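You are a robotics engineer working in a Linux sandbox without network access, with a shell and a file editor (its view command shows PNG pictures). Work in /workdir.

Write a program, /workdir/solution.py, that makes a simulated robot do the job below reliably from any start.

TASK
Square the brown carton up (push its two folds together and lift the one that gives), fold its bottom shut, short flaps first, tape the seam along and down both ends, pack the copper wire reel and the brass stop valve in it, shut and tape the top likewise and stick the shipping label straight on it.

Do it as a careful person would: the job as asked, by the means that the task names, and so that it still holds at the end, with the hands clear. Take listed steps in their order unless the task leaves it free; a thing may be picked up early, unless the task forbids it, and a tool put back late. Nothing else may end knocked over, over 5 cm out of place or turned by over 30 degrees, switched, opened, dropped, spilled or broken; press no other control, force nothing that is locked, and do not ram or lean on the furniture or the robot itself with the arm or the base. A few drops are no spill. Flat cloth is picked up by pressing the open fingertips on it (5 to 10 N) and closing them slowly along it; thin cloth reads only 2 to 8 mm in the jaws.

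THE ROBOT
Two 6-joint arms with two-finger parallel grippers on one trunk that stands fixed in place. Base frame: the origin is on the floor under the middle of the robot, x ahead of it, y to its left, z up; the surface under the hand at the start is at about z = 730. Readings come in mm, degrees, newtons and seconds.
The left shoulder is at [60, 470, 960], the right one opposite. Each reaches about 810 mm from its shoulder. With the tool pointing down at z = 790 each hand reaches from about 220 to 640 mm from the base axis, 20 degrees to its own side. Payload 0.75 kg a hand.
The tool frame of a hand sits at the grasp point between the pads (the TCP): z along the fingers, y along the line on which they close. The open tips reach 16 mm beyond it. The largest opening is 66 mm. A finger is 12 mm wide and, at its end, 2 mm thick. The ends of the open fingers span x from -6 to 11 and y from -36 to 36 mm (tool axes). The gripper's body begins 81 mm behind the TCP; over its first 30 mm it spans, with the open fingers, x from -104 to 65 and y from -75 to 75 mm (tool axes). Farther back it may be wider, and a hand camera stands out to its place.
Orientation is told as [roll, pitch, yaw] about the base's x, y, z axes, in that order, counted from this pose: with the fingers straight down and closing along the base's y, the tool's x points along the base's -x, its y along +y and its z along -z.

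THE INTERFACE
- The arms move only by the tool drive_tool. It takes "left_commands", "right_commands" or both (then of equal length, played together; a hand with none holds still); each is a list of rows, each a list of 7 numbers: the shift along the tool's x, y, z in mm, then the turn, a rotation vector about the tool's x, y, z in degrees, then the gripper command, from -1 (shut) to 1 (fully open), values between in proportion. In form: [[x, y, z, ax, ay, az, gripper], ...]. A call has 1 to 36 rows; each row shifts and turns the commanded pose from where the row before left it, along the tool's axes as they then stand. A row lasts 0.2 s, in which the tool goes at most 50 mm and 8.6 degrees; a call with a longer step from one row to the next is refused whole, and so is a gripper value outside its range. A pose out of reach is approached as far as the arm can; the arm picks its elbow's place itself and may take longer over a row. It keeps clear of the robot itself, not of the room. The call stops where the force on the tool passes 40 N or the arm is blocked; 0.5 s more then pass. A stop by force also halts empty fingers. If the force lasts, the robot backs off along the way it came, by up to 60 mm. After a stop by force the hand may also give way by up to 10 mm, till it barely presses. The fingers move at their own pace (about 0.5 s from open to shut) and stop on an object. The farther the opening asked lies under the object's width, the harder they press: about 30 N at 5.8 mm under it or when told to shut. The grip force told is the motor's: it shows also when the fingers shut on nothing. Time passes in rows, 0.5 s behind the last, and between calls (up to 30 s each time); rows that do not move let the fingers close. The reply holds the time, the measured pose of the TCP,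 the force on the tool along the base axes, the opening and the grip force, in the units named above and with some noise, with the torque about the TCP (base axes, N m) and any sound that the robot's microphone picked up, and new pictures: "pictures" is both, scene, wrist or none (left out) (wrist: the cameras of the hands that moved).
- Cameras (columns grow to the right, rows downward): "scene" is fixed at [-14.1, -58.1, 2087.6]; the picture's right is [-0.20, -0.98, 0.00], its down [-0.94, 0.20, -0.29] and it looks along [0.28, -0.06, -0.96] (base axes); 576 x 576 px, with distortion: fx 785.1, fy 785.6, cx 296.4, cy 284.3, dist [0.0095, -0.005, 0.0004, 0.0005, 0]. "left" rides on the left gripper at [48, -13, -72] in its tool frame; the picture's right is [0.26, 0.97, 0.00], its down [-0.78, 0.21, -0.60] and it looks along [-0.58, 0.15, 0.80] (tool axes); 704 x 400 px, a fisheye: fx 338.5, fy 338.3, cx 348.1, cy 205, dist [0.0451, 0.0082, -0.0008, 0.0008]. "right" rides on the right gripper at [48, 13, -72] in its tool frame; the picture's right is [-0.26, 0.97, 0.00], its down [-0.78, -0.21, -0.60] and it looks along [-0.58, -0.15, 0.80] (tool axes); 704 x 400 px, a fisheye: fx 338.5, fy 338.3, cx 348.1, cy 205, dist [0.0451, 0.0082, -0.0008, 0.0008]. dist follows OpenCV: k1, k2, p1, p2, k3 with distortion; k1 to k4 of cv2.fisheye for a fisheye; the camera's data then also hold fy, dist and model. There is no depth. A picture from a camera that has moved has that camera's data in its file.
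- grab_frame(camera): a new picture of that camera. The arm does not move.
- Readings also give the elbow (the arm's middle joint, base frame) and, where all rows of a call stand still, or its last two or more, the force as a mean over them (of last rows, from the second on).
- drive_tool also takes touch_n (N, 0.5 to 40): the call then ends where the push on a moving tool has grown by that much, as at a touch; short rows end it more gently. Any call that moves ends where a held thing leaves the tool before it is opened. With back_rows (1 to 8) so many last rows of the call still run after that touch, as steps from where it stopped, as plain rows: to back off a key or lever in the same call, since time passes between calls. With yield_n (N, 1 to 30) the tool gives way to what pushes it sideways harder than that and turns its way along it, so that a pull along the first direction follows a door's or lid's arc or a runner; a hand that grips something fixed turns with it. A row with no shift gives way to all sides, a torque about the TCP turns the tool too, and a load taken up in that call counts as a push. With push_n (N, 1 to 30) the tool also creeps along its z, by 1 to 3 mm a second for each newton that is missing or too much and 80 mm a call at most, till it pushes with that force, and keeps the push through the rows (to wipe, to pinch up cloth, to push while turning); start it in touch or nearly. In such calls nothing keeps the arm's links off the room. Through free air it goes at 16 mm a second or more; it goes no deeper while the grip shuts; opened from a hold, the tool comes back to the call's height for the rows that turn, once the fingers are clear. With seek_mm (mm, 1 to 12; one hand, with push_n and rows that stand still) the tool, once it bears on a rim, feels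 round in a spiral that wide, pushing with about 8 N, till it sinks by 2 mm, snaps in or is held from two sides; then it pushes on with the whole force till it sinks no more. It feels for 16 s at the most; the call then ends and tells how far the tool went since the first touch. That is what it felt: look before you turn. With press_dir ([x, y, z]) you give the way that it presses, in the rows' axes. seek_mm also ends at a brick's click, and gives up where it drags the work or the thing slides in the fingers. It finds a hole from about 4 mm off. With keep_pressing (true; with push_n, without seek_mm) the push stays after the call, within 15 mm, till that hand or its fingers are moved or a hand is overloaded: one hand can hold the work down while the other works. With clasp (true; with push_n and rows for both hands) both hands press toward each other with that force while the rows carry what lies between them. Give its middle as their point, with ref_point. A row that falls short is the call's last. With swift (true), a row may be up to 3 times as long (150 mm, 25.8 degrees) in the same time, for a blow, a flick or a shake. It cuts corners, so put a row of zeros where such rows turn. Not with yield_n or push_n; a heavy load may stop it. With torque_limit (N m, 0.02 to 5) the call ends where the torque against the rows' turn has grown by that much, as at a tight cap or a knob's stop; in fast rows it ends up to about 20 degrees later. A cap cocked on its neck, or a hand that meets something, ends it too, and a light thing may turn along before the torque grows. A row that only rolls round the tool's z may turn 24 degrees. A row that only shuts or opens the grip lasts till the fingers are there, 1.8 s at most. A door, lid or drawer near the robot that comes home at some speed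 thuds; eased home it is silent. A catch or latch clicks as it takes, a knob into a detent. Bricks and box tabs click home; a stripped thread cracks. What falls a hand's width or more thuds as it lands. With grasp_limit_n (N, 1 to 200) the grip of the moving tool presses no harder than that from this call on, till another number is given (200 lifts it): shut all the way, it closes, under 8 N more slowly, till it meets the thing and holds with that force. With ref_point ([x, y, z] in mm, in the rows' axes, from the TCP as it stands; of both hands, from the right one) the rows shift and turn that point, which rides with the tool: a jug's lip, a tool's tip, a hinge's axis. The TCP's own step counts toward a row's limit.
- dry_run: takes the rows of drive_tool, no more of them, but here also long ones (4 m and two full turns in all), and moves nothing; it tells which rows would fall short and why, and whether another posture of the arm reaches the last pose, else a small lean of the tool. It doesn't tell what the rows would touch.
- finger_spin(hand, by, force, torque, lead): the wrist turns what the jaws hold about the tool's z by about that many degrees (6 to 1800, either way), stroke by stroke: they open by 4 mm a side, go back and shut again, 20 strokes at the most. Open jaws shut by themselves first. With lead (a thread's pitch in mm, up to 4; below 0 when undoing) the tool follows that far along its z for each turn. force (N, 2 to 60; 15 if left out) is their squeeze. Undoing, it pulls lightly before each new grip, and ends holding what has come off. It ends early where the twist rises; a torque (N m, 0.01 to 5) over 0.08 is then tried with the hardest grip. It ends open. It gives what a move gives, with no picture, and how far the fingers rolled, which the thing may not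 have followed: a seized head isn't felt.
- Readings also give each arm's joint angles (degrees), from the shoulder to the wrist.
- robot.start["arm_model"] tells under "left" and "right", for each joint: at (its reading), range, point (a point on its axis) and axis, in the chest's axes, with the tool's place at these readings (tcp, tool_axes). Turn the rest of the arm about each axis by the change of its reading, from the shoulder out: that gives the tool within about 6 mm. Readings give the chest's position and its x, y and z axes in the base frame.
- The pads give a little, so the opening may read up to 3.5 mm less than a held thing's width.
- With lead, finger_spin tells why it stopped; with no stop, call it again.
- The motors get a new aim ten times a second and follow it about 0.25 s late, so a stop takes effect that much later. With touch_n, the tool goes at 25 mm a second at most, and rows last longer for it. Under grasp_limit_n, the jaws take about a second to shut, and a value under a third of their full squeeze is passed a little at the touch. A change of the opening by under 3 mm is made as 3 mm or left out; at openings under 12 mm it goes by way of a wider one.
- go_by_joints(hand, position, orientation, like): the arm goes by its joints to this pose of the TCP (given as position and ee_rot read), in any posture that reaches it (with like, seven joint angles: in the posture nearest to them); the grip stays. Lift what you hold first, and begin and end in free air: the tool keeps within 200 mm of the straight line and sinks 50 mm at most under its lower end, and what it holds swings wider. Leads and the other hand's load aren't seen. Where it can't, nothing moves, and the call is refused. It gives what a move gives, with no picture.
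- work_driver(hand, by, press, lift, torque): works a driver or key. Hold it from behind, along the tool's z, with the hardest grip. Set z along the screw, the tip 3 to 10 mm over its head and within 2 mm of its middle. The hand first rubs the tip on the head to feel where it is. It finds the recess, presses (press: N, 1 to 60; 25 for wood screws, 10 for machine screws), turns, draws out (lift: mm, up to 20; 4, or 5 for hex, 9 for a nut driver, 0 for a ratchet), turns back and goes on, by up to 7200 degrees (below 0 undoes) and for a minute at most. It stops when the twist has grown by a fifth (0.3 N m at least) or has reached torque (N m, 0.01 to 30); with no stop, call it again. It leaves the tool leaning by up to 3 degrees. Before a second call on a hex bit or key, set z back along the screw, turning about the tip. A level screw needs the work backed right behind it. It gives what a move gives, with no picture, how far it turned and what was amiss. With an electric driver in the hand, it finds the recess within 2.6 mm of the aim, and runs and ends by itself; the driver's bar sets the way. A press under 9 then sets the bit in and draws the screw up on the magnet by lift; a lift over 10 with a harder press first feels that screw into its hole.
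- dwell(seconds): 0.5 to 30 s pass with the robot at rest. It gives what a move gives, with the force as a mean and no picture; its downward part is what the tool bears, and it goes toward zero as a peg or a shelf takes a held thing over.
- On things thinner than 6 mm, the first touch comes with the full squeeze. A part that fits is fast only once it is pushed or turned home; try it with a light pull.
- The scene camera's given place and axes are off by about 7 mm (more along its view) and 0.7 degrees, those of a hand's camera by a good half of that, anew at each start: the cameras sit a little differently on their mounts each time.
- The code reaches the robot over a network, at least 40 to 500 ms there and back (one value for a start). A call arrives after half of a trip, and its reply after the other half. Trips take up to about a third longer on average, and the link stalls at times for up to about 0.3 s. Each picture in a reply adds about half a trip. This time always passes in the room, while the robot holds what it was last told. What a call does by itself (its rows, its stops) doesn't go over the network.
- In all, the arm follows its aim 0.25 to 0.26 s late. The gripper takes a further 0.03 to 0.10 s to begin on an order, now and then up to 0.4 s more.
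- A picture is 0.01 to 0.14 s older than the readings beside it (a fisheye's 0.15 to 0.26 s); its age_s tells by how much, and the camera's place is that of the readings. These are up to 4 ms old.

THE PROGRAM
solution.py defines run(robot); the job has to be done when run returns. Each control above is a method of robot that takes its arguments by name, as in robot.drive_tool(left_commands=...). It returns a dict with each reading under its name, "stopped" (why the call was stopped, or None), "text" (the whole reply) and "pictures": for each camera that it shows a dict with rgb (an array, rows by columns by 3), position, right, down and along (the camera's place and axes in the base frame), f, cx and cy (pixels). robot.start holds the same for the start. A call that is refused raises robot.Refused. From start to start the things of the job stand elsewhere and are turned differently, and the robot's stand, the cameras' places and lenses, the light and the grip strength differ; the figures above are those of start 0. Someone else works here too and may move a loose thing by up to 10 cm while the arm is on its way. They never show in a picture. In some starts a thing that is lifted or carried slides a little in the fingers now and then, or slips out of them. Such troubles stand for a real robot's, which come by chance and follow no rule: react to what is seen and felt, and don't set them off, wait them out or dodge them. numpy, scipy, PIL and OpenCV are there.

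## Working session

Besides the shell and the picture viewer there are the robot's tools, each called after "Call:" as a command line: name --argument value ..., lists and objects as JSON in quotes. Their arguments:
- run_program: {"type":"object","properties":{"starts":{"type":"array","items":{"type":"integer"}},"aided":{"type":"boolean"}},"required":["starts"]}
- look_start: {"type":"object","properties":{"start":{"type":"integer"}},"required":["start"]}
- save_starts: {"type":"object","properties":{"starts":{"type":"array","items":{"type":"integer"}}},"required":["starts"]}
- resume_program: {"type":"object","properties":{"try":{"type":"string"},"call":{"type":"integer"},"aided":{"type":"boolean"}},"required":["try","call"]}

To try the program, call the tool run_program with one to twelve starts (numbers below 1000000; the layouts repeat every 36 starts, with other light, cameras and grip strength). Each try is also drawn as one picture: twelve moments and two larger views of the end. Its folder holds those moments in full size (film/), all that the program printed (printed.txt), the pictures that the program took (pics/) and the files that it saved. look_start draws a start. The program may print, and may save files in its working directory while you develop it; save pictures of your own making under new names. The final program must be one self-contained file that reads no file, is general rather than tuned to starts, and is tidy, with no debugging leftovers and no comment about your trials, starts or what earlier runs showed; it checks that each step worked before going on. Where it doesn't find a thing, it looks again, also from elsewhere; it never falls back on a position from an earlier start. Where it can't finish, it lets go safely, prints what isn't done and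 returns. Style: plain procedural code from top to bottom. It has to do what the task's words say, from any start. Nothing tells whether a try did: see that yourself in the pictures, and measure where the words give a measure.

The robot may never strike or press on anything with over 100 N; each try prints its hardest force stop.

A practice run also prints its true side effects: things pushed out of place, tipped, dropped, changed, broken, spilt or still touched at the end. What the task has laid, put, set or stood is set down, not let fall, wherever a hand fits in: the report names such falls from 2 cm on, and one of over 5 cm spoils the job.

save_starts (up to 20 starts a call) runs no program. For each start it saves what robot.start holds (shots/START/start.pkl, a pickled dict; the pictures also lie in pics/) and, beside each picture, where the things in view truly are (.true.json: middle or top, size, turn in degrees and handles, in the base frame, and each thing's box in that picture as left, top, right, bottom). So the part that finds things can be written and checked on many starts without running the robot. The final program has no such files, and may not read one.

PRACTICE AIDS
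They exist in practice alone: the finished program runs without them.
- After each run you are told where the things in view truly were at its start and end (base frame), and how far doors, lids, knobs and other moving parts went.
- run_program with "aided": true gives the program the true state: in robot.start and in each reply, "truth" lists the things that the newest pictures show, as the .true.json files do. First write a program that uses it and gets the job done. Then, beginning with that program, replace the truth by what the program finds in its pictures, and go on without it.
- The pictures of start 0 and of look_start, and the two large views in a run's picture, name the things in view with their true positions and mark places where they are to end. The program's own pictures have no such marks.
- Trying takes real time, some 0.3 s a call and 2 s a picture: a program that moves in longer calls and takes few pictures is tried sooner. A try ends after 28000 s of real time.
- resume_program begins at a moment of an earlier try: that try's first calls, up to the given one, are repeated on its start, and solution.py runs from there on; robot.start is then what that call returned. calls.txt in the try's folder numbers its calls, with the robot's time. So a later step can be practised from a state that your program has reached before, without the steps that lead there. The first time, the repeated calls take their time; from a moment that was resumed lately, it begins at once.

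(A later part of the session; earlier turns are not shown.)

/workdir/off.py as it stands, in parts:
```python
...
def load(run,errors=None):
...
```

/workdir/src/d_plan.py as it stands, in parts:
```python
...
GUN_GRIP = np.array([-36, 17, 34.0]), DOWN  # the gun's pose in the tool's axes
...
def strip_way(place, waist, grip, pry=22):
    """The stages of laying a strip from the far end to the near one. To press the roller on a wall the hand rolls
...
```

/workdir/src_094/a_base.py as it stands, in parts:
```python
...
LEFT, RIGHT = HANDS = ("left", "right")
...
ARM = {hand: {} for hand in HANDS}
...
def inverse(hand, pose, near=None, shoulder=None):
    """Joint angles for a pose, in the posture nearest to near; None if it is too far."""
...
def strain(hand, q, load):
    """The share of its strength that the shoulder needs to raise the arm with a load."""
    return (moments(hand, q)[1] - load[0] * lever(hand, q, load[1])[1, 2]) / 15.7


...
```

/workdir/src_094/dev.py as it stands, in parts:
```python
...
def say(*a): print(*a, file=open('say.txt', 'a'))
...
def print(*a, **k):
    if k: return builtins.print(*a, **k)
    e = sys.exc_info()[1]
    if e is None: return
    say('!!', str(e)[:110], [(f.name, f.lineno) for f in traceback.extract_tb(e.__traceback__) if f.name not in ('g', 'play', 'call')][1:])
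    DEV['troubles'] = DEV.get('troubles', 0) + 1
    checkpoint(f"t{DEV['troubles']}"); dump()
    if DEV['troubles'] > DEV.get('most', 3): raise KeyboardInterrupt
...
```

View /workdir/runs/101_start12/film.png

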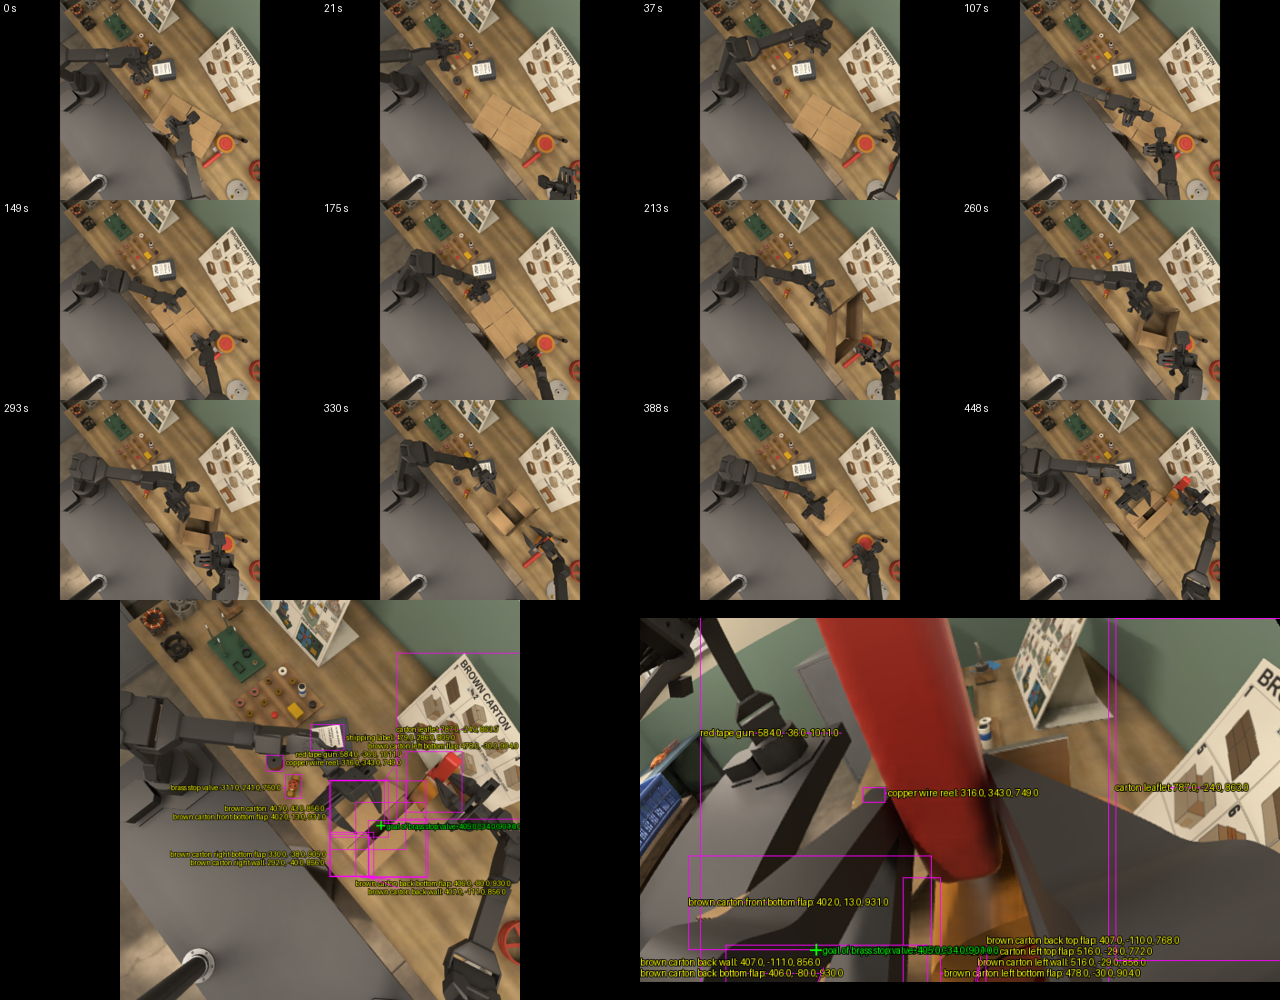

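```bash
cd /workdir && python3 - <<'E'
import pickle,numpy as np
D=pickle.load(open('runs/101_start12/log.pkl','rb'))
for i in (134,135,139,140,143,144,145,149,154,155): r=D['log'][i];print(i,r['right_joint angles'],r['right_force'],r['right_ee_rot'])
print(D['log'][140]['text'][:600])
E
grep -E "work_place|standing_place" runs/101_start12/say.txt; cat src/a_base.py
```

```text
134 [4.0, 15.9, 0.0, 122.6, 99.0, 78.1, -9.8] [-0.4, 0.3, -9.5] [86.0, 39.2, -13.2]
135 [26.5, 50.1, 0.0, 36.9, 85.6, 66.8, 79.7] [-14.7, -7.3, -6.3] [78.7, 75.0, -7.9]
139 [26.4, 50.2, 0.0, 36.8, 85.6, 66.7, 79.7] [-14.2, -7.7, -6.1] [78.7, 74.9, -8.0]
140 [26.9, 50.7, 0.0, 59.0, 92.6, 66.7, 63.1] [-7.5, -3.5, -3.6] [54.2, 80.6, -31.4]
143 [26.9, 50.7, 0.0, 58.9, 92.7, 66.7, 63.5] [-2.4, -0.4, -4.3] [54.3, 81.0, -31.4]
144 [26.9, 50.5, 0.0, 55.1, 89.6, 66.1, 71.8] [25.4, 11.2, -17.9] [31.2, 82.3, -54.8]
145 [26.4, 50.3, 0.0, 55.9, 89.2, 66.2, 71.9] [-8.4, -4.9, -3.9] [25.8, 81.9, -60.3]
149 [26.5, 50.0, 0.0, 50.0, 85.7, 65.9, 81.8] [19.5, 9.3, -14.0] [4.6, 82.0, -82.1]
154 [26.4, 49.4, 0.0, 43.2, 81.9, 66.5, 91.8] [13.2, 7.3, -10.4] [-7.0, 81.4, -94.0]
155 [25.1, 49.3, 0.0, 48.0, 82.1, 67.3, 86.4] [-10.0, -5.3, -4.7] [-1.5, 79.8, -88.3]
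time_s: 407.9
left_position: [344.6, -38.7, 915.0]
left_ee_rot: [3.3, -57.3, -95.2]
left_force: [-2.3, 2.5, 3.3]
left_ft_torque: [0.02, -0.04, 0.13]
left_gripper_width: 0.0
left_gripper_force: 25.0
left_joint angles: [49.7, 29.3, 0.0, 95.1, 81.0, 34.4, -106.9]
left_elbow: [189.0, 318.0, 1191.8]
right_position: [538.8, -22.3, 983.5]
right_ee_rot: [54.2, 80.6, -31.4]
right_force: [-7.5, -3.5, -3.6]
right_ft_torque: [0.08, 0.14, 0.15]
right_gripper_width: 21.8
right_gripper_force: 30.9
right_joint angles: [26.9, 50.7, 0.0, 59.0, 92.6, 66.7, 63.1]
right_elbow: [300.9, -347.8, 1104.1]
right joints 
   work_place #33 [415. -35.   0.] m25
   standing_place #33 [ 395. -125.   25.] m18
   work_place #101 [415. -35.   0.] m25
"""Erects a carton, tapes its bottom, packs it, tapes its top and labels it.

Lengths are in mm, angles in degrees, forces in N, places in the base frame. A pose is (position, axes);
a waypoint is a pose, with the force that the tool is to exert there as an optional third member.
"""
import re
from contextlib import suppress

import cv2
import numpy as np
from scipy.sparse import coo_matrix
from scipy.sparse.csgraph import connected_components
from scipy.spatial.transform import Rotation

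X, Y, Z = np.eye(3)
LEFT, RIGHT = HANDS = ("left", "right")
SIDE = {LEFT: 1, RIGHT: -1}
OTHER = {LEFT: RIGHT, RIGHT: LEFT}
TABLE = 730.0
STATE = {}  # the robot, its last reply, and what has been found out about the room


class Trouble(Exception):
    """A step has not worked."""


# ---------------------------------------------------------------- geometry

def sin(angle):
    return np.sin(np.radians(angle))


def cos(angle):
    return np.cos(np.radians(angle))


def norm(v):
    return np.linalg.norm(v, axis=-1)


def unit(v):
    return np.asarray(v, float) / norm(v)[..., None]


def heading(angle):
    return np.stack([cos(angle), sin(angle), 0 * cos(angle)], -1)


def azimuth(v):
    return np.degrees(np.arctan2(v[1], v[0]))


def wrap(angle, period=360):
    return (angle + period / 2) % period - period / 2


def rot(axis, angle):
    x, y, z = unit(axis)
    k = np.array([[0, -z, y], [z, 0, -x], [-y, x, 0]])
    return np.eye(3) + sin(angle) * k + (1 - cos(angle)) * k @ k


def frame(z, x):
    """Axes with this z, and with x as near to the given one as can be."""
    y = unit(np.cross(z, x))
    return np.column_stack([np.cross(y, unit(z)), y, unit(z)])


def moved(pose, shift):
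    return (pose[0] + shift, *pose[1:])


def grid(*ranges):
    return np.stack(np.meshgrid(*ranges, indexing="ij"), -1).reshape(-1, len(ranges)).astype(float)


# ---------------------------------------------------------------- the arms

LINKS = np.array([[0, 0, 0], [0, 0, 0], [60, 0, 300], [0, 0, 200], [0, 0, 100], [0, 0, 0]], float)
LOWEST = np.array([-175, -104, 2, -175, -105, -175.0])
HIGHEST = np.array([175, 70, 178, 175, 126, 175.0])
STIFFNESS = np.array([1.2, 4.2, 3.8, 0.7, 1.3, 0.19])  # N m per degree
FARTHEST_LEAD = 50  # a command that lies much farther beyond the tool counts as a blocked arm
DOWN = np.diag([-1.0, 1, -1])
TIP = np.array([2, 0, 16.0])
SHOULDER = {hand: (np.array([60.0, 470 * SIDE[hand], 960]), np.eye(3)) for hand in HANDS}  # as the readings have it
ARM = {hand: {} for hand in HANDS}
EMPTY = dict(held=None, carried=[], load=(0, TIP), point=TIP)  # what a hand holds, its outline, its weight, where it pushes


def chain(hand, q, shoulder=None):
    """The joints' points and axes, and the tool's pose, at the joint angles q."""
    (p, axes), points, directions = shoulder or ARM[hand]["shoulder"], [], []
    roll = -SIDE[hand] * Z
    for link, axis, angle in zip(LINKS, (roll, Y, Y, roll, Y, roll), q):
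        p = p + axes @ link
        points.append(p)
        directions.append(axes @ axis)
        axes = axes @ rot(axis, angle)
    return np.array(points), np.array(directions), p + 200 * axes[:, 2], axes


def forward(hand, q, shoulder=None):
    return chain(hand, q, shoulder)[2:]


def inverse(hand, pose, near=None, shoulder=None):
    """Joint angles for a pose, in the posture nearest to near; None if it is too far."""
    p, axes = shoulder or ARM[hand]["shoulder"]
    w = (pose[0] - 200 * pose[1][:, 2] - p) @ axes
    d, upper, fore, crank = norm(w), np.hypot(60, 300), 300, np.arctan2(60, 300)
    if not 60 < d < upper + fore - 0.5:
        return None
    q2 = np.arctan2(np.hypot(w[0], w[1]), w[2]) - np.arccos((upper**2 + d**2 - fore**2) / (2 * upper * d)) - crank
    q3 = np.pi - np.arccos((upper**2 + fore**2 - d**2) / (2 * upper * fore)) + crank
    m = (axes @ rot(Z, azimuth(w)) @ rot(Y, np.degrees(q2 + q3))).T @ pose[1]
    s = -SIDE[hand]
    q = np.degrees([s * np.arctan2(w[1], w[0]), q2, q3, s * np.arctan2(m[1, 2], m[0, 2]),
                    np.arccos(np.clip(m[2, 2], -1, 1)), s * np.arctan2(m[2, 1], -m[2, 0])])
    return q if near is None or np.abs(q - near).sum() <= np.abs(flipped(q) - near).sum() else flipped(q)


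def flipped(q):
    """The other posture of the wrist for the same pose."""
    return np.r_[q[:3], wrap(q[3] + 180), -q[4], wrap(q[5] + 180)]


def within(q, margin=0):
    return q is not None and (q > LOWEST + margin).all() and (q < HIGHEST - margin).all()


def lever(hand, q, point):
    """The matrix that turns a force at a point of the tool into joint torques."""
    points, axes, p, tool = chain(hand, q)
    return np.cross(axes, p + tool @ point - points) / 1000


def moments(hand, q):
    """The moments of the arm's own weight about its joints, in N m."""
    points, axes, _, tool = chain(hand, q)
    index = np.arange(6)[:, None]
    arms = (points[4] + tool @ [-15, 0, 80] - points
            + 0.7 * (points[4] - points) * (index < 3) + 0.8 * (points[2] - points) * (index < 2))
    return (np.cross(arms, -0.0118 * Z) * axes).sum(1)


def strain(hand, q, load):
    """The share of its strength that the shoulder needs to raise the arm with a load."""
    return (moments(hand, q)[1] - load[0] * lever(hand, q, load[1])[1, 2]) / 15.7


def droop(hand, q):
    """How far the joints sag under the arm's weight and its load, and their dead band."""
    moment, (weight, middle) = moments(hand, q), ARM[hand]["load"]
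    sag = moment * [0, 0.1034, 0.068, 0.466, 0.339, 0] - weight * lever(hand, q, middle) @ Z / STIFFNESS
    return sag, np.array([0.14, 0.27 + 0.0483 * abs(moment[1]), 0.43, 0.22, 0.18, 0.2])


def read_joints(hand):
    """The joint angles as read, refined by the finer reading of the tool's pose."""
    reply = STATE["reply"]
    q = np.array(reply[hand + "_joint angles"])[[0, 1, 3, 4, 5, 6]]
    axes = Rotation.from_euler("xyz", reply[hand + "_ee_rot"], degrees=True).as_matrix() @ DOWN
    fine = inverse(hand, (np.array(reply[hand + "_position"]), axes), q, SHOULDER[hand])
    return fine if fine is not None and np.abs(fine - q).max() < 0.5 else q


def joints(hand):
    return read_joints(hand) + ARM[hand]["offset"]


def actual(hand, point=TIP):
    """Where a point of the tool has got to."""
    p, axes = forward(hand, joints(hand))
    return p + axes @ point


def aimed(hand):
    return forward(hand, ARM[hand]["aim"])


def opening(hand):
    return STATE["reply"][hand + "_gripper_width"]


def call(control, **arguments):
    reply = getattr(STATE["robot"], control)(**arguments)
    STATE["reply"] = {**STATE["reply"], **reply}
    STATE["sounds"] += str(reply.get("heard") or "")
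    return reply


def by_joints(hand, q):
    """Sends an arm to the joint angles q by its joints; tells whether it went."""
    arm = ARM[hand]
    read = q - arm["offset"] - droop(hand, q)[0]
    p, axes = forward(hand, read, SHOULDER[hand])
    try:
        call("go_by_joints", hand=hand, position=p.tolist(), like=np.insert(read, 2, 0).tolist(),
             orientation=Rotation.from_matrix(axes @ DOWN).as_euler("xyz", degrees=True).tolist())
    except STATE["robot"].Refused:
        return False
    arm.update(aim=q, lead=np.zeros(6), push=np.zeros(3), command=(p, axes))
    return True


def anchor(hand):
    """Makes the commanded pose known, as that which keeps the arm where it is."""
    if not by_joints(hand, joints(hand)):
        ARM[hand].update(aim=joints(hand), lead=np.zeros(6), push=np.zeros(3),
                         command=forward(hand, read_joints(hand), SHOULDER[hand]))


def next_row(hand, q, push, lead):
    """The row that brings the soft arm to the joint angles q, pushing with the given force."""
    arm = ARM[hand]
    sag, band = droop(hand, q)
    if lead:
        arm["lead"] = np.clip(arm["lead"] + 2 * (q - arm["aim"]), -band, band)
    beyond = lever(hand, q, arm["point"]) @ push / STIFFNESS
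    beyond *= FARTHEST_LEAD / max(1000 * norm(np.radians(beyond) @ lever(hand, q, np.zeros(3))), FARTHEST_LEAD)
    goal = forward(hand, q + arm["lead"] - arm["offset"] - sag + beyond, SHOULDER[hand])
    p, axes = arm["command"]
    shift = axes.T @ (goal[0] - p)
    turn = Rotation.from_matrix(axes.T @ goal[1]).as_rotvec(degrees=True)
    shift, turn = shift * 49.5 / max(norm(shift), 49.5), turn * 8.5 / max(norm(turn), 8.5)
    arm.update(aim=q, push=push, command=(p + axes @ shift, axes @ Rotation.from_rotvec(turn, True).as_matrix()))
    return [*shift.tolist(), *turn.tolist(), float(np.clip(arm["jaws"] / 33 - 1, -1, 1))]


def paced(tracks):
    """The tracks with rows put in where a shoulder rises with little strength to spare."""
    angles = {hand: np.array([ARM[hand]["aim"]] + [q for q, _ in track]) for hand, track in tracks.items()}
    splits = np.max([-np.diff(way[:, 1]) / np.interp([strain(hand, q, ARM[hand]["load"]) for q in way[:-1]], [0.86, 0.98], [7, 1.2])
                     for hand, way in angles.items()], 0)
    return {hand: [(q, push) for before, (after, push), n in zip(angles[hand], track, splits)
                   for q in np.linspace(before, after, max(int(n), 0) + 2)[1:]] for hand, track in tracks.items()}


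def play(tracks, lead=True):
    """Plays a list of (joint angles, push) for each hand, a row for each."""
    tracks = paced(tracks)
    while any(tracks.values()):
        rows = {hand + "_commands": [next_row(hand, q, push, lead) for q, push in track[:36]]
                for hand, track in tracks.items()}
        reply, played = call("drive_tool", **rows), 36
        cause = reply["stopped"] or "out of reach" * ("out of reach" in reply["text"])
        if cause:
            for hand in HANDS:
                anchor(hand)
            if "left the tool" not in cause or any(ARM[hand]["held"] in ("gun", "reel", "valve") for hand in tracks):
                raise Trouble(f"a move was cut short ({cause})")
            played = int(re.search(r"\d+", cause)[0])
        tracks = {hand: track[played:] for hand, track in tracks.items()}


def count_rows(a, b, step, turn):
    angle = np.degrees(np.arccos(np.clip((np.trace(a[1].T @ b[1]) - 1) / 2, -1, 1)))
    return int(np.ceil(max(norm(b[0] - a[0]) / step, angle / turn, 1)))


def go(left=None, right=None, step=25, turn=5, still=0, lead=True):
    """Moves the hands together in straight lines through their waypoints; step and turn are a row's."""
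    ways = {hand: [way] if isinstance(way, tuple) else way for hand, way in zip(HANDS, (left, right)) if way}
    last = {hand: (*aimed(hand), ARM[hand]["push"]) for hand in ways}
    tracks = {hand: [(ARM[hand]["aim"], ARM[hand]["push"])] for hand in ways}
    for waypoints in zip(*ways.values()):
        goal = {hand: (*waypoint, np.zeros(3))[:3] for hand, waypoint in zip(ways, waypoints)}
        rows = max(max(count_rows(last[hand], goal[hand], step, turn),
                       int(np.ceil(norm(goal[hand][2] - last[hand][2]) / 3))) for hand in ways)
        for hand, track in tracks.items():
            a, b = last[hand], goal[hand]
            twist = Rotation.from_matrix(a[1].T @ b[1]).as_rotvec()
            for k in np.arange(1, rows + 1) / rows:
                pose = a[0] + k * (b[0] - a[0]), a[1] @ Rotation.from_rotvec(k * twist).as_matrix()
                q = inverse(hand, pose, track[-1][0])
                if not within(q) or np.abs(q - track[-1][0]).max() > 60:
                    raise Trouble(f"the {hand} hand cannot reach {pose[0].round()}")
                track.append((q, a[2] + k * (b[2] - a[2])))
        last = goal
    play({hand: track[1:] + track[-1:] * still for hand, track in tracks.items()}, lead)


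def set_jaws(hand, width, rows=3):
    """Opens or shuts the jaws with the arm at rest; with no rows, they move during the next move."""
    ARM[hand]["jaws"] = width
    if rows:
        play({hand: [(ARM[hand]["aim"], ARM[hand]["push"])] * rows})


def stick(tip, toward, slope, roll=0):
    """The pose with the fingertips at tip, pointing toward an azimuth and down by slope."""
    axes = frame(cos(slope) * heading(toward) - sin(slope) * Z, -sin(slope) * heading(toward) - cos(slope) * Z)
    axes = axes @ rot(Z, roll)
    return tip - axes @ TIP, axes


# ---------------------------------------------------------------- keeping clear

def solid(middle, size, axes=np.eye(3)):
    return np.array(middle, float), axes, np.array(size, float) / 2


def shell(x0, x1, y0, y1, z0, z1, pitch=22):
    """Points on the surface of a block."""
    points = grid(*[np.linspace(a, b, int(np.ceil((b - a) / pitch)) + 1) for a, b in ((x0, x1), (y0, y1), (z0, z1))])
    return points[((points == [x0, y0, z0]) | (points == [x1, y1, z1])).any(1)]


FINGER = np.array([[x, y, z] for z in range(16, -53, -17)
                   for x in np.linspace(-3 - 0.37 * (16 - z), 8 + 0.32 * (16 - z), 3)
                   for y in (0, 2 + 0.37 * (16 - z))])
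PALM = {hand: [shell(-25, 25, -76, 76, -99, -73), shell(-113, -60, -27, 27, -138, -93),
               shell(44, 65, -13 * SIDE[hand] - 14, -13 * SIDE[hand] + 14, -94, -72),
               shell(-60, -25, -20, 20, -133, -85), shell(-34, 34, -34, 34, -160, -100, 34)] for hand in HANDS}
ROOM = {"table": [solid((600, 0, TABLE - 100), (900, 3000, 200))], "beam": [solid((0, 0, 770), (350, 1400, 112))],
        "arm bases": [solid(p - 110 * Z, (110, 110, 100)) for p, _ in SHOULDER.values()],
        "leaflets": [solid((662, 0, TABLE - 29), (120, 3000, 900), rot(Y, 29))]}


def obstacles(*without):
    return [block for name, blocks in ROOM.items() if name not in without for block in blocks]


def fingers(width):
    finger = FINGER + width / 2 * Y
    return [finger, finger * [1, -1, 1]]


def outline(hand, q, width=None, carried=None):
    """Points all over the arm, the hand and what it carries, and a radius for each."""
    points, _, p, axes = chain(hand, q)
    parts = PALM[hand] + (fingers(ARM[hand]["jaws"]) + ARM[hand]["carried"] if width is None else fingers(width) + carried)
    tool = np.vstack(parts) @ axes.T + p
    links = np.vstack([np.linspace(points[1], points[2], 7)[1:], np.linspace(points[2], points[4], 9),
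                       p - 170 * axes[:, 2]])
    return np.vstack([tool, links]), np.r_[np.zeros(len(tool)), np.full(len(links), 40.0)]


def distance(points, block):
    beyond = np.abs((points - block[0]) @ block[1]) - block[2]
    return norm(np.maximum(beyond, 0)) + np.minimum(beyond.max(-1), 0)


def gap(points, radii, solids):
    return min((distance(points, block) - radii).min() for block in solids)


def arm_solids(hand, q):
    points, _, p, axes = chain(hand, q)
    parts = [((0, 0, -28), (56, 90, 90)), ((20, 0, -86), (90, 152, 28)), ((-45, 0, -115), (140, 60, 55)),
             ((0, 0, -165), (76, 76, 130))]
    parts += [((part.max(0) + part.min(0)) / 2, np.ptp(part, axis=0)) for part in ARM[hand]["carried"]]
    links = [solid((a + b) / 2, (70, 70, norm(b - a) + 60), frame(b - a, np.cross(b - a, Z) + 1e-6))
             for a, b in (points[[1, 2]], points[[2, 4]])]
    return [solid(p + axes @ middle, size, axes) for middle, size in parts] + links


def joint_rows(hand, a, b):
    rows = 1
    while True:
        angles = np.linspace(a, b, rows + 1)
        poses = [forward(hand, q) for q in angles]
        if all(count_rows(u, v, 42, 7.5) == 1 for u, v in zip(poses, poses[1:])):
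            return list(angles[1:])
        rows += 1 + rows // 8


def route(hand, a, b, solids):
    """Joint angles, row by row, that lead from a to b around the solids."""
    ends = [(points, gap(points, radii, solids)) for points, radii in (outline(hand, a), outline(hand, b))]

    def free(u, v):
        for q in np.linspace(u, v, int(np.abs(v - u).max() / 3) + 2):
            points, radii = outline(hand, q)
            if gap(points, radii, solids) < min(30, *[g - 3 + 0.15 * norm(points - end).max() for end, g in ends]):
                return False
        return True

    def around(q):
        p, axes = forward(hand, q)
        home = unit((SHOULDER[hand][0] - p) * [1, 1, 0])
        near = [inverse(hand, (p + k * way, axes), q)
                for k in (50, 100, 160, 230) for way in (Z, -axes[:, 2], unit(Z + home), home)]
        return [q] + [c for c in near if within(c) and np.abs(c - q).max() < 70 and free(q, c)][:8]

    def length(way):
        return np.abs(np.diff(way, axis=0) * [2, 2, 2, 1, 1, 0.5]).max(1).sum()

    ways = [[a, b]]
    if not free(a, b):
        starts, goals, mean = around(a), around(b), (a + b) / 2
        high = [np.r_[mean[0] - back, lift, mean[3:]] for back in (0, 25, 50) for lift in ((-10, 80), (-35, 100))]
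        ways = sorted(([a, u, v, b] for u in starts for v in goals), key=length)
        ways += sorted(([a, u, m, v, b] for u in starts[:5] for v in goals[:5] for m in high), key=length)
    for way in ways:
        if all(free(u, v) for u, v in zip(way[1:-2], way[2:-1])):
            return [q for u, v in zip(way, way[1:]) if norm(u - v) > 1e-6 for q in joint_rows(hand, u, v)] or [b]
    raise Trouble(f"there is no free way for the {hand} hand")


def sweep(ways):
    """Plays ways of joint angles. Where a wrist is nearly straight, rows would lose the posture: joints take over."""
    bent = np.all([np.abs(way)[:, 4] > 9 for way in ways.values()], 0)
    for part in np.split(np.arange(len(bent)), np.flatnonzero(np.diff(bent)) + 1):
        if bent[part[0]]:
            play({hand: [(way[k], np.zeros(3)) for k in [*part, part[-1]]] for hand, way in ways.items()})
        elif not all(by_joints(hand, way[min(part[-1] + 1, len(way) - 1)]) for hand, way in ways.items()):
            raise Trouble("a wrist cannot turn over")


def travel(left=None, right=None):
    """Brings the hands through free air to poses or joint angles, together where their ways lie apart."""
    goals = {hand: inverse(hand, goal) if isinstance(goal, tuple) else np.array(goal, float)
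             for hand, goal in zip(HANDS, (left, right)) if goal is not None}
    for hand, q in goals.items():
        if not within(q):
            raise Trouble(f"a place is out of the {hand} hand's reach")
    room = obstacles()
    if len(goals) == 2:
        ways = {hand: route(hand, ARM[hand]["aim"], goals[hand], room) for hand in HANDS}
        rows = max(map(len, ways.values()))
        ways = {hand: way + way[-1:] * (rows - len(way)) for hand, way in ways.items()}
        apart = [gap(*outline(LEFT, a), arm_solids(RIGHT, b)) for a, b in zip(ways[LEFT], ways[RIGHT])]
        if min(apart) > min(40, apart[0] - 3, apart[-1] - 3):
            return sweep(ways)
    for hand in sorted(goals, key=lambda h: -gap(*outline(h, goals[h]), arm_solids(OTHER[h], ARM[OTHER[h]]["aim"]))):
        sweep({hand: route(hand, ARM[hand]["aim"], goals[hand], room + arm_solids(OTHER[hand], ARM[OTHER[hand]]["aim"]))})


def wake(robot):
    STATE.update(robot=robot, reply=robot.start, sounds="", errors=np.zeros(42))
    for hand in HANDS:
        ARM[hand].update(offset=np.zeros(6), shoulder=SHOULDER[hand], jaws=66, **EMPTY)
        anchor(hand)
```

```bash
cd /workdir && cat off.py | head -40; grep -n "strain" src/*.py; sed -n '/^def margins/,/^def best_lifting_way/p' src/d_plan.py
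```

```text
"""offline helpers: exec this, then V=load(run)"""
import glob,json,pickle,sys,time
for f in sorted(glob.glob('/workdir/src/[a-z]_*.py')): exec(compile(open(f).read(),f,'exec'))
np.set_printoptions(precision=1,suppress=True,linewidth=200)
def reset():
    adopt(np.zeros(42))
    for h in HANDS: ARM[h].update(offset=np.zeros(6),jaws=66,**EMPTY)
def load(run,errors=None):
    reset();D=pickle.load(open(f'/workdir/runs/{run}/log.pkl','rb'));V=[];truth={};pics={}
    if errors is not None: adopt(errors)
    for f in sorted(glob.glob(f'/workdir/runs/{run}/pics/*.json')):
        if 'true' in f: continue
        c=json.load(open(f));pics[(f.split('_')[-1][:-5],*np.round(c['position'],1),c['age_s'])]=f[:-5]+'.png'
    for i,r in enumerate(D['log']):
        if 'left_position' in r: STATE['reply']=r
        for t in r.get('truth') or []: truth[t['name'].replace('brown carton ','')]=t
        if r['control']!='grab_frame': continue
        for n,p in r['pics'].items():
            f=pics[(n,*np.round(p['position'],1),p['age_s'])]
            u,_,v=np.linalg.svd(np.column_stack([p['right'],p['down'],p['along']]))
            for h in HANDS: ARM[h]['carried']=r['arm'][h]['carried']
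            V.append(settle_view(dict(p,rgb=cv2.imread(f)[:,:,::-1].copy(),camera=n,maps={},given=(np.array(p['position']),u@v),joints={h:read_joints(h) for h in HANDS},jaws={h:opening(h) for h in HANDS},file=f,index=i,truth=dict(truth))))
    return V,truth
def sheet(tiles,cols,scale=1,out='/workdir/v/m.png'):
    tiles=[np.dstack([t]*3) if t.ndim==2 else t for t in tiles]
    h=max(t.shape[0] for t in tiles);w=max(t.shape[1] for t in tiles);W=np.zeros((h*((len(tiles)+cols-1)//cols),w*cols,3),np.uint8)
    for k,t in enumerate(tiles): W[k//cols*h:k//cols*h+t.shape[0],k%cols*w:k%cols*w+t.shape[1]]=t
    cv2.imwrite(out,cv2.resize(W[:,:,::-1],None,fx=scale,fy=scale,interpolation=cv2.INTER_AREA))
def state(run,tag):
    d=pickle.load(open(sorted(glob.glob(f'/workdir/runs/{run}*'))[0]+f'/cp_{tag}.pkl','rb'));STATE.update(d['STATE'])
    for k,v in(('ARM',ARM),('ROOM',ROOM),('THINGS',THINGS),('CARTON',CARTON)): v.clear();v.update(d[k])
    return d
_roomiest=roomiest
def roomiest(*a):
    r=_roomiest(*a);STATE['margin']=r[1];return r
src/a_base.py:147:def strain(hand, q, load):
src/a_base.py:234:    splits = np.max([-np.diff(way[:, 1]) / np.interp([strain(hand, q, ARM[hand]["load"]) for q in way[:-1]], [0.86, 0.98], [7, 1.2])
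src/d_plan.py:432:        yield -1 if q is None else 500 * (0.985 - strain(hand, q, GOODS_LOAD))
def margins(hand, way, width, solids, carried=()):
    """How much room an arm has along a way: to the limits of its joints, of its reach, and to the solids."""
    yield 604 - max(norm(pose[0] - 200 * pose[1][:, 2] - SHOULDER[hand][0]) for pose in way)
    run, slack = follow(hand, way)
    yield slack
    for q in run or ():
        yield gap(*outline(hand, q, width, list(carried)), solids)


def pair_margins(pairs, widths, solids):
    for hand, way, width in zip(HANDS, unzip(pairs), widths):
        yield from margins(hand, way, width, solids)


def roomiest(options, room_for, ample):
    """The first option that leaves ample room, or else the one that leaves the most; and how much that is."""
    most, chosen = 0, None
    for option in options:
        least = ample
        for margin in room_for(option):
            least = min(least, margin)
            if least <= most:
                break
        if least > most:
            most, chosen = least, option
        if most >= ample:
            break
    return chosen, most


def choose(options, room_for, purpose, ample=AMPLE):
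    chosen, _ = roomiest(options, room_for, ample)
    if chosen is None:
        raise Trouble(f"there is no room {purpose}")
    return chosen


def entry(hand, way):
    """The joint angles from which a hand can follow a way."""
    run, slack = follow(hand, way)
    if slack <= 0:
        raise Trouble(f"a place is out of the {hand} hand's reach")
    return run[0]


def approach(left=None, right=None):
    """Brings the hands to where their ways begin."""
    travel(*[way and entry(hand, way) for hand, way in zip(HANDS, (left, right))])


def by_nearness(places, near, weights=(1, 1, 0, 4)):
    return places[np.argsort(norm((places - near) * weights), kind="stable")]


def carried_gun(grip):
    return [part @ grip[1].T + grip[0] for part in body_points("gun")]


def best_lifting_way(gun, grip):
```

```bash
cd /workdir && sed -n '/^def strip_way/,/^def holding_way/p;/^def work_margins/,/^def packing_place/p' src/d_plan.py; cat > t48.py <<'E'
exec(open('/workdir/off.py').read())
for run in sorted(glob.glob(f'/workdir/runs/{sys.argv[1]}*')):
    D=pickle.load(open(run+'/log.pkl','rb'));L=D['log']
    for line in open(run+'/say.txt'):
        if 'take_gun #' not in line: continue
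        i=int(line.split('#')[1].split()[0])
        while L[i]['control']!='grab_frame': i+=1
        r0=L[i-1];r=L[i+4]
        for h in HANDS: ARM[h].update(r0['arm'][h])
        c=r0['carton'];strip=strip_way(c['place'],c['waist'],GUN_GRIP);w=strip['coming']
        ps=[(w[0][0]+k*(w[1][0]-w[0][0]),w[0][1]) for k in np.linspace(0,1,6)]
        qs=np.array([inverse(RIGHT,p,ARM[RIGHT]['aim']) for p in ps])
        print(run[14:],c['place'][[0,1,3]].round(),c['waist'],'q2',qs[:,1].round(),'q3',qs[[0,-1],2].round(),'strain',np.round([100*strain(RIGHT,q,ARM[RIGHT]['load']) for q in qs]),'F',np.round(r0['right_force']),np.round(r['right_force']),'lag',(r0['arm'][RIGHT]['aim']-r0['arm'][RIGHT]['offset'])[1].round(1)-r0['right_joint angles'][1], (r['arm'][RIGHT]['aim']-r['arm'][RIGHT]['offset'])[1].round(1)-r['right_joint angles'][1])
E
python3 t48.py 101 | cut -c1-230
```

```text
def strip_way(place, waist, grip, pry=22):
    """The stages of laying a strip from the far end to the near one. To press the roller on a wall the hand rolls
    by pry against the handle, for the jaws bear the more twist the farther they are pried open."""
    top, onward, low = own(place, (waist + 52.5) * Z), -heading(place[3]), -TAIL[waist]
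    stages = dict(  # the roller along the seam and over the top, the gun's lean, the push along the seam and down, the roll
        coming=[(-165, 30, 15, 0, 0, 0), (-150, low, 15, 0, 0, 0), (-135, low, 12, 0, 0, 0)],
        starting=[(-126.5, low, 12, 5, 0, -pry)],
        rising=[(-126.5, -10, 12, 5, 0, -pry - 3), (-127, -8, 12, 1, 0, 0), (-128, 2, 14, 1, 0, 0), (-125, 12, 17, 0, 0, 0),
                (-116, 18, 20, 0, 0, 0), (-106, 18, 25, 0, 0, 0)],
        first=[(-102, 12.5, 27, 0, 5, 0), (-60, 12.5, 35, 0, 6, 0), (-30, 12.5, 40, 0, 6, 0)],
        second=[(40, 12.5, 45, 0, 7, 0), (100, 12.5, 45, 0, 7, 0)],
        rounding=[(116, 12.5, 48, 0, 7, 0), (125, 12.5, 57, 0, 0, 0), (134, 5, 58, 0, 0, 0), (137, -12, 58, 0, 0, 0)],
        bearing=[(128, -12, 58, -5, 0, pry)],
        falling=[(128, low + 4, 58, -5, 0, pry + 3)],
        cutting=[(128, low + 4, lean, -5, 0, pry + 3) for lean in (48, 43, 38, 32)],
        leaving=[(128, low, 44, 0, 0, 0), (158, low, 44, 0, 0, 0), (160, 50, 35, 0, 0, 0)])

    def waypoint(along, height, lean, push, press, roll):
        axes = frame(np.cross(Z, onward), -cos(lean) * Z - sin(lean) * onward) @ grip[1].T
        return (top + along * onward + height * Z - axes @ (grip[0] + grip[1] @ ROLLER), rot(np.cross(Z, onward), roll) @ axes,
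                push * onward - press * Z)

    return {name: [waypoint(*row) for row in stage] for name, stage in stages.items()}


def holding_way(place, waist):
def work_margins(place, waist):
    """The room for all that is done to the carton at a place, with that side up."""
    solids = obstacles("table", "beam", "flat carton", "carton")
    yield from (place[0] - FIRM_X - 90, gap(own(place, shell(-114, 114, -79, 79, 0, 100)), 0, solids) + 5)
    yield from margins(LEFT, whole(holding_way(place, waist)), 0, solids)
    yield from margins(RIGHT, whole(strip_way(place, waist, GUN_GRIP)), 20, solids, carried_gun(GUN_GRIP))
    yield from pair_margins(long_flaps_way(place, waist, 0, (0, 0)), (0, 0), solids)
    if waist == UPSIDE_DOWN:
        yield from pair_margins(sum(tipping_way(place, place), []), (0, 50), solids)
    else:
        yield from margins(LEFT, label_way(place), 10, solids)
        yield from (margin + 6 for margin in margins(LEFT, label_way(place), 10, ROOM["beam"]))


def work_place(waist):
    places = grid(np.arange(FIRM_X + 115, 470, 15), np.arange(-200, -30, 15), [TABLE], [-5, 0, 5, 10])
    return choose(by_nearness(places, [415, -110, TABLE, 0]), lambda place: work_margins(place, waist), "for the carton")


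def standing_place(work):
    """Where the carton is first stood up and has its end flaps folded."""
    solids = obstacles("table", "flat carton", "carton")

    def room_for(place):
        yield gap(own(place, shell(-150, 150, -85, 85, 0, 100)), 0, solids) + 5
        yield from pair_margins(sum(standing_way(place), []), (40, 40), solids)
        place = place + [0, 0, 0, 6]
        yield from end_flap_margins(place, UPSIDE_DOWN, solids)
        yield from pair_margins(sum(shifting_way(place, work, UPSIDE_DOWN), []), (0, 50), solids)

    places = grid(np.arange(FIRM_X + 95, 450, 15), np.arange(-230, -30, 15), [TABLE], [15, 20, 25, 30])
    return choose(by_nearness(places, [400, -120, TABLE, 25]), room_for, "to stand the carton up", 18)


def packing_place(start):
101_start10 [ 417. -120.   -0.] 126.5 q2 [38. 38. 38. 38. 39. 39.] q3 [60. 73.] strain [100. 100.  99.  99.  98.  98.] F [-10.  -3.  -5.] [12.  2. -7.] lag 0.29999999999999716 -0.6000000000000014
101_start11 [ 415. -119.    1.] 126.5 q2 [39. 39. 39. 39. 40. 40.] q3 [58. 71.] strain [101. 100. 100.  99.  99.  99.] F [-10.  -4.  -5.] [11.  4. -7.] lag 0.20000000000000284 -0.20000000000000284
101_start11 [ 402. -149.    6.] 52.5 q2 [42. 43. 44. 44. 45. 46.] q3 [66. 75.] strain [100. 100.  99.  99.  99.  98.] F [-10.  -2.  -3.] [11.  2. -9.] lag 0.10000000000000142 0.0
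101_start11 [ 400. -132.    8.] 52.5 q2 [45. 46. 46. 47. 48. 49.] q3 [61. 70.] strain [102. 102. 102. 101. 101. 101.] F [-10.  -3.  -2.] [11.  4. -9.] lag 0.20000000000000284 0.0
101_start11 [ 403. -162.   10.] 52.5 q2 [46. 46. 47. 47. 48. 49.] q3 [60. 69.] strain [102. 102. 101. 101. 100. 100.] F [-10.  -2.  -4.] [11.  3. -9.] lag 0.6999999999999957 -0.10000000000000142
101_start12 [414. -38.   3.] 126.5 q2 [50. 49. 48. 48. 48. 48.] q3 [39. 57.] strain [109. 109. 108. 108. 107. 107.] F [-15.  -7.  -6.] [-8. -4. -4.] lag -0.8000000000000043 -4.200000000000003
101_start13 [ 415. -117.    1.] 126.5 q2 [38. 38. 38. 39. 39. 40.] q3 [59. 72.] strain [100. 100. 100.  99.  99.  99.] F [-12.  -4.  -5.] [12.  3. -7.] lag 0.8999999999999986 0.0
101_start13 [ 397. -148.    6.] 52.5 q2 [41. 42. 43. 43. 44. 45.] q3 [68. 76.] strain [99. 99. 98. 98. 98. 97.] F [-11.  -2.  -3.] [11.  4. -8.] lag 0.20000000000000284 -0.30000000000000426
101_start15 [ 416. -120.    2.] 126.5 q2 [40. 39. 39. 40. 40. 41.] q3 [57. 71.] strain [101. 101. 100. 100.  99.  99.] F [-11.  -4.  -4.] [11.  4. -7.] lag 0.3999999999999986 -0.29999999999999716
101_start15 [ 399. -148.    7.] 52.5 q2 [42. 43. 43. 44. 45. 46.] q3 [67. 75.] strain [100.  99.  99.  99.  98.  98.] F [-10.  -3.  -4.] [10.  3. -9.] lag 0.20000000000000284 -0.3999999999999986
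101_start16 [ 412. -116.    2.] 126.5 q2 [39. 39. 39. 40. 40. 41.] q3 [58. 71.] strain [101. 100. 100. 100.  99.  99.] F [-12.  -3.  -4.] [12.  4. -6.] lag -0.3999999999999986 -0.5999999999999943
101_start16 [ 397. -141.    7.] 52.5 q2 [43. 43. 44. 45. 46. 47.] q3 [66. 74.] strain [100. 100.  99.  99.  99.  99.] F [-10.  -3.  -3.] [11.  2. -8.] lag 0.0 -0.5
101_start17 [ 414. -114.    1.] 126.5 q2 [39. 39. 39. 39. 40. 40.] q3 [58. 71.] strain [101. 100. 100. 100.  99.  99.] F [-11.  -4.  -5.] [13.  3. -8.] lag 0.7000000000000028 -0.9000000000000057
101_start17 [ 394. -143.    6.] 52.5 q2 [41. 42. 42. 43. 44. 45.] q3 [68. 76.] strain [99. 99. 98. 98. 98. 97.] F [-10.  -4.  -4.] [11.  3. -9.] lag -0.29999999999999716 -0.10000000000000142
101_start18 [ 414. -114.    2.] 126.5 q2 [39. 39. 39. 39. 40. 40.] q3 [58. 71.] strain [101. 101. 100. 100.  99.  99.] F [-11.  -3.  -4.] [13.  3. -7.] lag -0.09999999999999432 -0.30000000000000426
101_start18 [ 404. -145.    6.] 52.5 q2 [43. 44. 44. 45. 46. 47.] q3 [65. 73.] strain [101. 100. 100. 100.  99.  99.] F [-11.  -3.  -3.] [11.  3. -9.] lag -0.20000000000000284 -0.7000000000000028
101_start18 [ 404. -149.    7.] 52.5 q2 [44. 44. 45. 46. 46. 47.] q3 [64. 72.] strain [101. 101. 100. 100. 100.  99.] F [-10.  -3.  -4.] [10.  4. -9.] lag 0.19999999999999574 -0.5
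101_start19 [ 413. -114.    1.] 126.5 q2 [40. 39. 39. 40. 40. 41.] q3 [58. 71.] strain [101. 100. 100. 100.  99.  99.] F [-11.  -4.  -6.] [10.  3. -7.] lag 0.6000000000000014 -0.29999999999999716
101_start19 [ 412. -119.    1.] 126.5 q2 [39. 39. 39. 39. 40. 40.] q3 [59. 72.] strain [100. 100. 100.  99.  99.  99.] F [-10.  -2.  -6.] [13.  5. -7.] lag 0.3999999999999986 -0.4000000000000057
101_start2 [ 414. -117.    1.] 126.5 q2 [39. 39. 39. 39. 39. 40.] q3 [59. 72.] strain [101. 100. 100.  99.  99.  99.] F [-10.  -4.  -5.] [12.  4. -7.] lag 0.0 -0.19999999999999574
101_start2 [ 401. -146.    6.] 52.5 q2 [42. 43. 43. 44. 45. 46.] q3 [67. 75.] strain [100.  99.  99.  99.  98.  98.] F [-10.  -3.  -4.] [ 11.   3. -10.] lag -0.29999999999999716 -0.7000000000000028
101_start7 [ 415. -119.    0.] 126.5 q2 [38. 38. 38. 38. 38. 39.] q3 [60. 73.] strain [100. 100.  99.  99.  99.  98.] F [-10.  -3.  -5.] [12.  3. -6.] lag 0.3999999999999986 -0.20000000000000284
101_start7 [414. -98.   1.] 126.5 q2 [40. 40. 40. 40. 40. 41.] q3 [56. 69.] strain [102. 102. 101. 101. 101. 100.] F [-11.  -4.  -5.] [12.  4. -8.] lag 0.20000000000000284 -0.10000000000000142
101_start7 [ 404. -145.    6.] 52.5 q2 [43. 43. 44. 45. 46. 47.] q3 [65. 73.] strain [101. 100. 100. 100.  99.  99.] F [-11.  -4.  -4.] [12.  2. -9.] lag 0.6000000000000014 0.0
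101_start8 [ 417. -118.    1.] 126.5 q2 [40. 39. 39. 40. 40. 41.] q3 [58. 71.] strain [101. 101. 100. 100.  99.  99.] F [-13.  -3.  -5.] [12.  3. -7.] lag 0.19999999999999574 -0.30000000000000426
101_start8 [ 420. -117.    1.] 52.5 q2 [44. 45. 45. 46. 47. 48.] q3 [64. 72.] strain [103. 102. 102. 102. 101. 101.] F [-10.  -2.  -3.] [ 11.   3. -10.] lag 0.0 0.0
```

```bash
cd /workdir && cat t8.py t11.py; cat lay.py | head -30; sed -n '/^def best_lifting_way/,/^def work_margins/p' src/d_plan.py | head -60; sed -n '/^def lifting_way/,/^$/p;/^def long_flaps_way/,/^def [a-z]*_way/p' src/d_plan.py; grep -n "^AMPLE\|^FIRM_X\|^NEAREST_Y\|^GUN_GRIP\|^ROLLER\|^TAIL" src/*.py
```

```text
exec(open('off.py').read())
from truths import truth
import os
N={'flat carton':'brown carton','gun':'red tape gun','reel':'copper wire reel','valve':'brass stop valve','label':'shipping label'}
def setup(s):
    reset();t=truth(s)
    f=f'runs/053_start{s}/log.pkl'
    if os.path.exists(f): t={**pickle.load(open(f,'rb'))['truth'],**t}
    c=t['brown carton']
    t.setdefault('red tape gun',dict(centre=[c['centre'][0]+20,c['centre'][1]-385],yaw=3))
    for n,k in N.items(): note(n,np.array([*t[k]['centre'][:2],TABLE,t[k]['yaw']]))
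    ROOM['clutter']=[solid(own(THINGS['gun'],[0,-400,32]),(900,600,65),rot(Z,THINGS['gun'][3]))]
if __name__=='__main__':
  for s in map(int,sys.argv[1:]):
    setup(s);out=f'{s:2}';t0=time.time()
    for w in (UPRIGHT,UPSIDE_DOWN):
        try: W=work_place(w);out+=f" W{W[[0,1,3]]} m{STATE['margin']:.0f}"
        except Trouble as e: out+=' none';W=np.array([415,-110,TABLE,0])
    try: F=squaring_place(THINGS['flat carton'],W);out+=f" flat {THINGS['flat carton'][[0,1,3]]}"+(f"->{F[[0,1,3]]} m{STATE['margin']:.0f}" if F is not THINGS['flat carton'] else '')
    except Trouble as e: out+=' none'
    print(out,f'{time.time()-t0:.0f}s',flush=True)
exec(open('t8.py').read().split('if __name__')[0])
np.set_printoptions(precision=0)
def relay(name):
    g,m=best_grasp(LEFT,THINGS[name],LEANS[LEFT],obstacles('table',name));o=f" {name[0]}{THINGS[name][:2]} L{g and g[1]} m{m:.0f}"
    f=relay_place(name,g[1]);note(name,f);return o+f">{f[:2]}m{STATE['margin']:.0f}"
for s in map(int,sys.argv[1:]):
    setup(s);t0=time.time();o=f'{s:2}';ROOM.pop('carton',0)
    try:
        for name in('reel','valve'):
            if THINGS[name][1]<NEAREST_Y: o+=relay(name)
        W=work_place(UPSIDE_DOWN);o+=f" W{STATE['margin']:.0f}";S=standing_place(W);o+=f" S{STATE['margin']:.0f}"
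        F=squaring_place(THINGS['flat carton'],S);o+=f" F{STATE['margin']:.0f}";del ROOM['flat carton']
        P=packing_place(W);o+=f" P{P[[0,1,3]]}{STATE['margin']:.0f}"
        note_carton(place=P,waist=UPRIGHT,shear=0,flaps=np.array([0,0,-26.,-26]),lying=False)
        for name in sorted(("reel", "valve"), key=lambda name: norm(THINGS[name][:3] - SHOULDER[RIGHT][0])):
            g,m=best_grasp(RIGHT,THINGS[name],LEANS[RIGHT],obstacles('table',name));o+=f" |"
            if m<10:
                o+=relay(name);g,m=best_grasp(RIGHT,THINGS[name],LEANS[RIGHT],obstacles('table',name))
            o+=f" R{g[1]} m{m:.0f}";del ROOM[name]
    except Exception as e: o+=f' {e}'
    print(o,f"{time.time()-t0:.0f}s",flush=True)
import cv2,numpy as np
from truths import truth
def rect(c,s,a):
    u=np.array([np.cos(np.radians(a)),np.sin(np.radians(a))]);v=np.array([-u[1],u[0]]);c=np.array(c[:2])
    return np.array([c+i*u*s[0]/2+j*v*s[1]/2 for i,j in((1,1),(1,-1),(-1,-1),(-1,1))])
P=[]
for s in range(36):
    t=truth(s);im=np.full((150,260,3),255,np.uint8);px=lambda p:np.int32(np.c_[(500-p[:,1])*.21,(780-p[:,0])*.21])
    for n,col in(('label feeder',(0,0,0)),('shipping label',(200,0,200)),('brass stop valve',(0,160,200)),('copper wire reel',(200,0,0)),('red tape gun',(0,0,255))):
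        if n in t and 'size' in t[n]: cv2.polylines(im,[px(rect(t[n]['centre'],t[n]['size'],t[n]['yaw']))],True,col)
    c=t['brown carton'];a=c['yaw'];u=np.array([np.cos(np.radians(a)),np.sin(np.radians(a))])
    cv2.polylines(im,[px(rect(np.array(c['centre'][:2])+75*u,(370,253),a))],True,(40,90,140))
    for y in(470,-470): cv2.circle(im,tuple(px(np.array([[60,y]]))[0].tolist()),int(600*.21),(0,200,0))
    cv2.line(im,(105,0),(105,150),(200,200,200));cv2.line(im,(0,80),(260,80),(200,200,200));cv2.putText(im,str(s),(2,12),0,.4,(0,0,0));cv2.rectangle(im,(0,0),(259,149),(99,99,99))
    P.append(im)
cv2.imwrite('v/m.png',np.vstack([np.hstack(P[i*6:i*6+6]) for i in range(6)]))
def best_lifting_way(gun, grip):
    def room_for(way):
        yield from margins(RIGHT, way, 20, obstacles("table", "gun", "unknown"))
        yield from (margin + 15 for margin in margins(RIGHT, way[2:], 20, obstacles("table", "gun"), carried_gun(grip)))

    shifts = by_nearness(grid(np.arange(-100, 30, 25), np.arange(0, 250, 30), [0], np.arange(0, -41, -10)), np.zeros(4))
    return choose([gun_lifting_way(gun, grip, shift) for shift in shifts], room_for, "to lift the gun")


def end_flap_margins(place, waist, solids):
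    for side in (0, 1):
        yield max(min(margins(RIGHT, short_flap_way(*side_of(place, waist, side), turn), 66, solids)) for turn in (1, -1))


def work_margins(place, waist):
def long_flaps_way(place, waist, shear, angles):
    """Both hands fold the side flaps in, from the angles at which they stand; in the last row they let go."""
    way = []
    for share, off, push in ((0, 35, 0), (0, 6, 0), (0.15, 0, 2), (0.35, 0, 4), (0.55, 0, 5), (0.75, 0, 7), (1, 0, 8), (1, 0, 11),
                             (1, 70, 0)):
        way.append([])
        for side, first, x in zip((2, 3), np.minimum(angles, 45), (-60, -46)):
            hinge, inward = side_of(place, waist, side, shear)
            angle = first + share * (90 - first)
            out = sin(angle) * Z - cos(angle) * inward
            tip = hinge + x * heading(place[3]) + 58 * (cos(angle) * Z + sin(angle) * inward) + (2 + off) * out
            way[-1].append((*stick(tip, azimuth(inward), 30 + min(angle, 0) / 2), -push * out))
    return way


def spread_way(place):
src/d_plan.py:17:FIRM_X = 285  # from here on there is surely table
src/d_plan.py:18:NEAREST_Y = 62  # a thing that lies farther right is in the way of the standing carton
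src/d_plan.py:54:GUN_GRIP = np.array([-36, 17, 34.0]), DOWN  # the gun's pose in the tool's axes
src/d_plan.py:55:ROLLER = np.array([141, -50.5, 28])
src/d_plan.py:57:TAIL = {UPSIDE_DOWN: 48, UPRIGHT: 44}  # how far down the end walls the tape goes; the top's must not meet the bottom's
src/d_plan.py:288:AMPLE = 25
```

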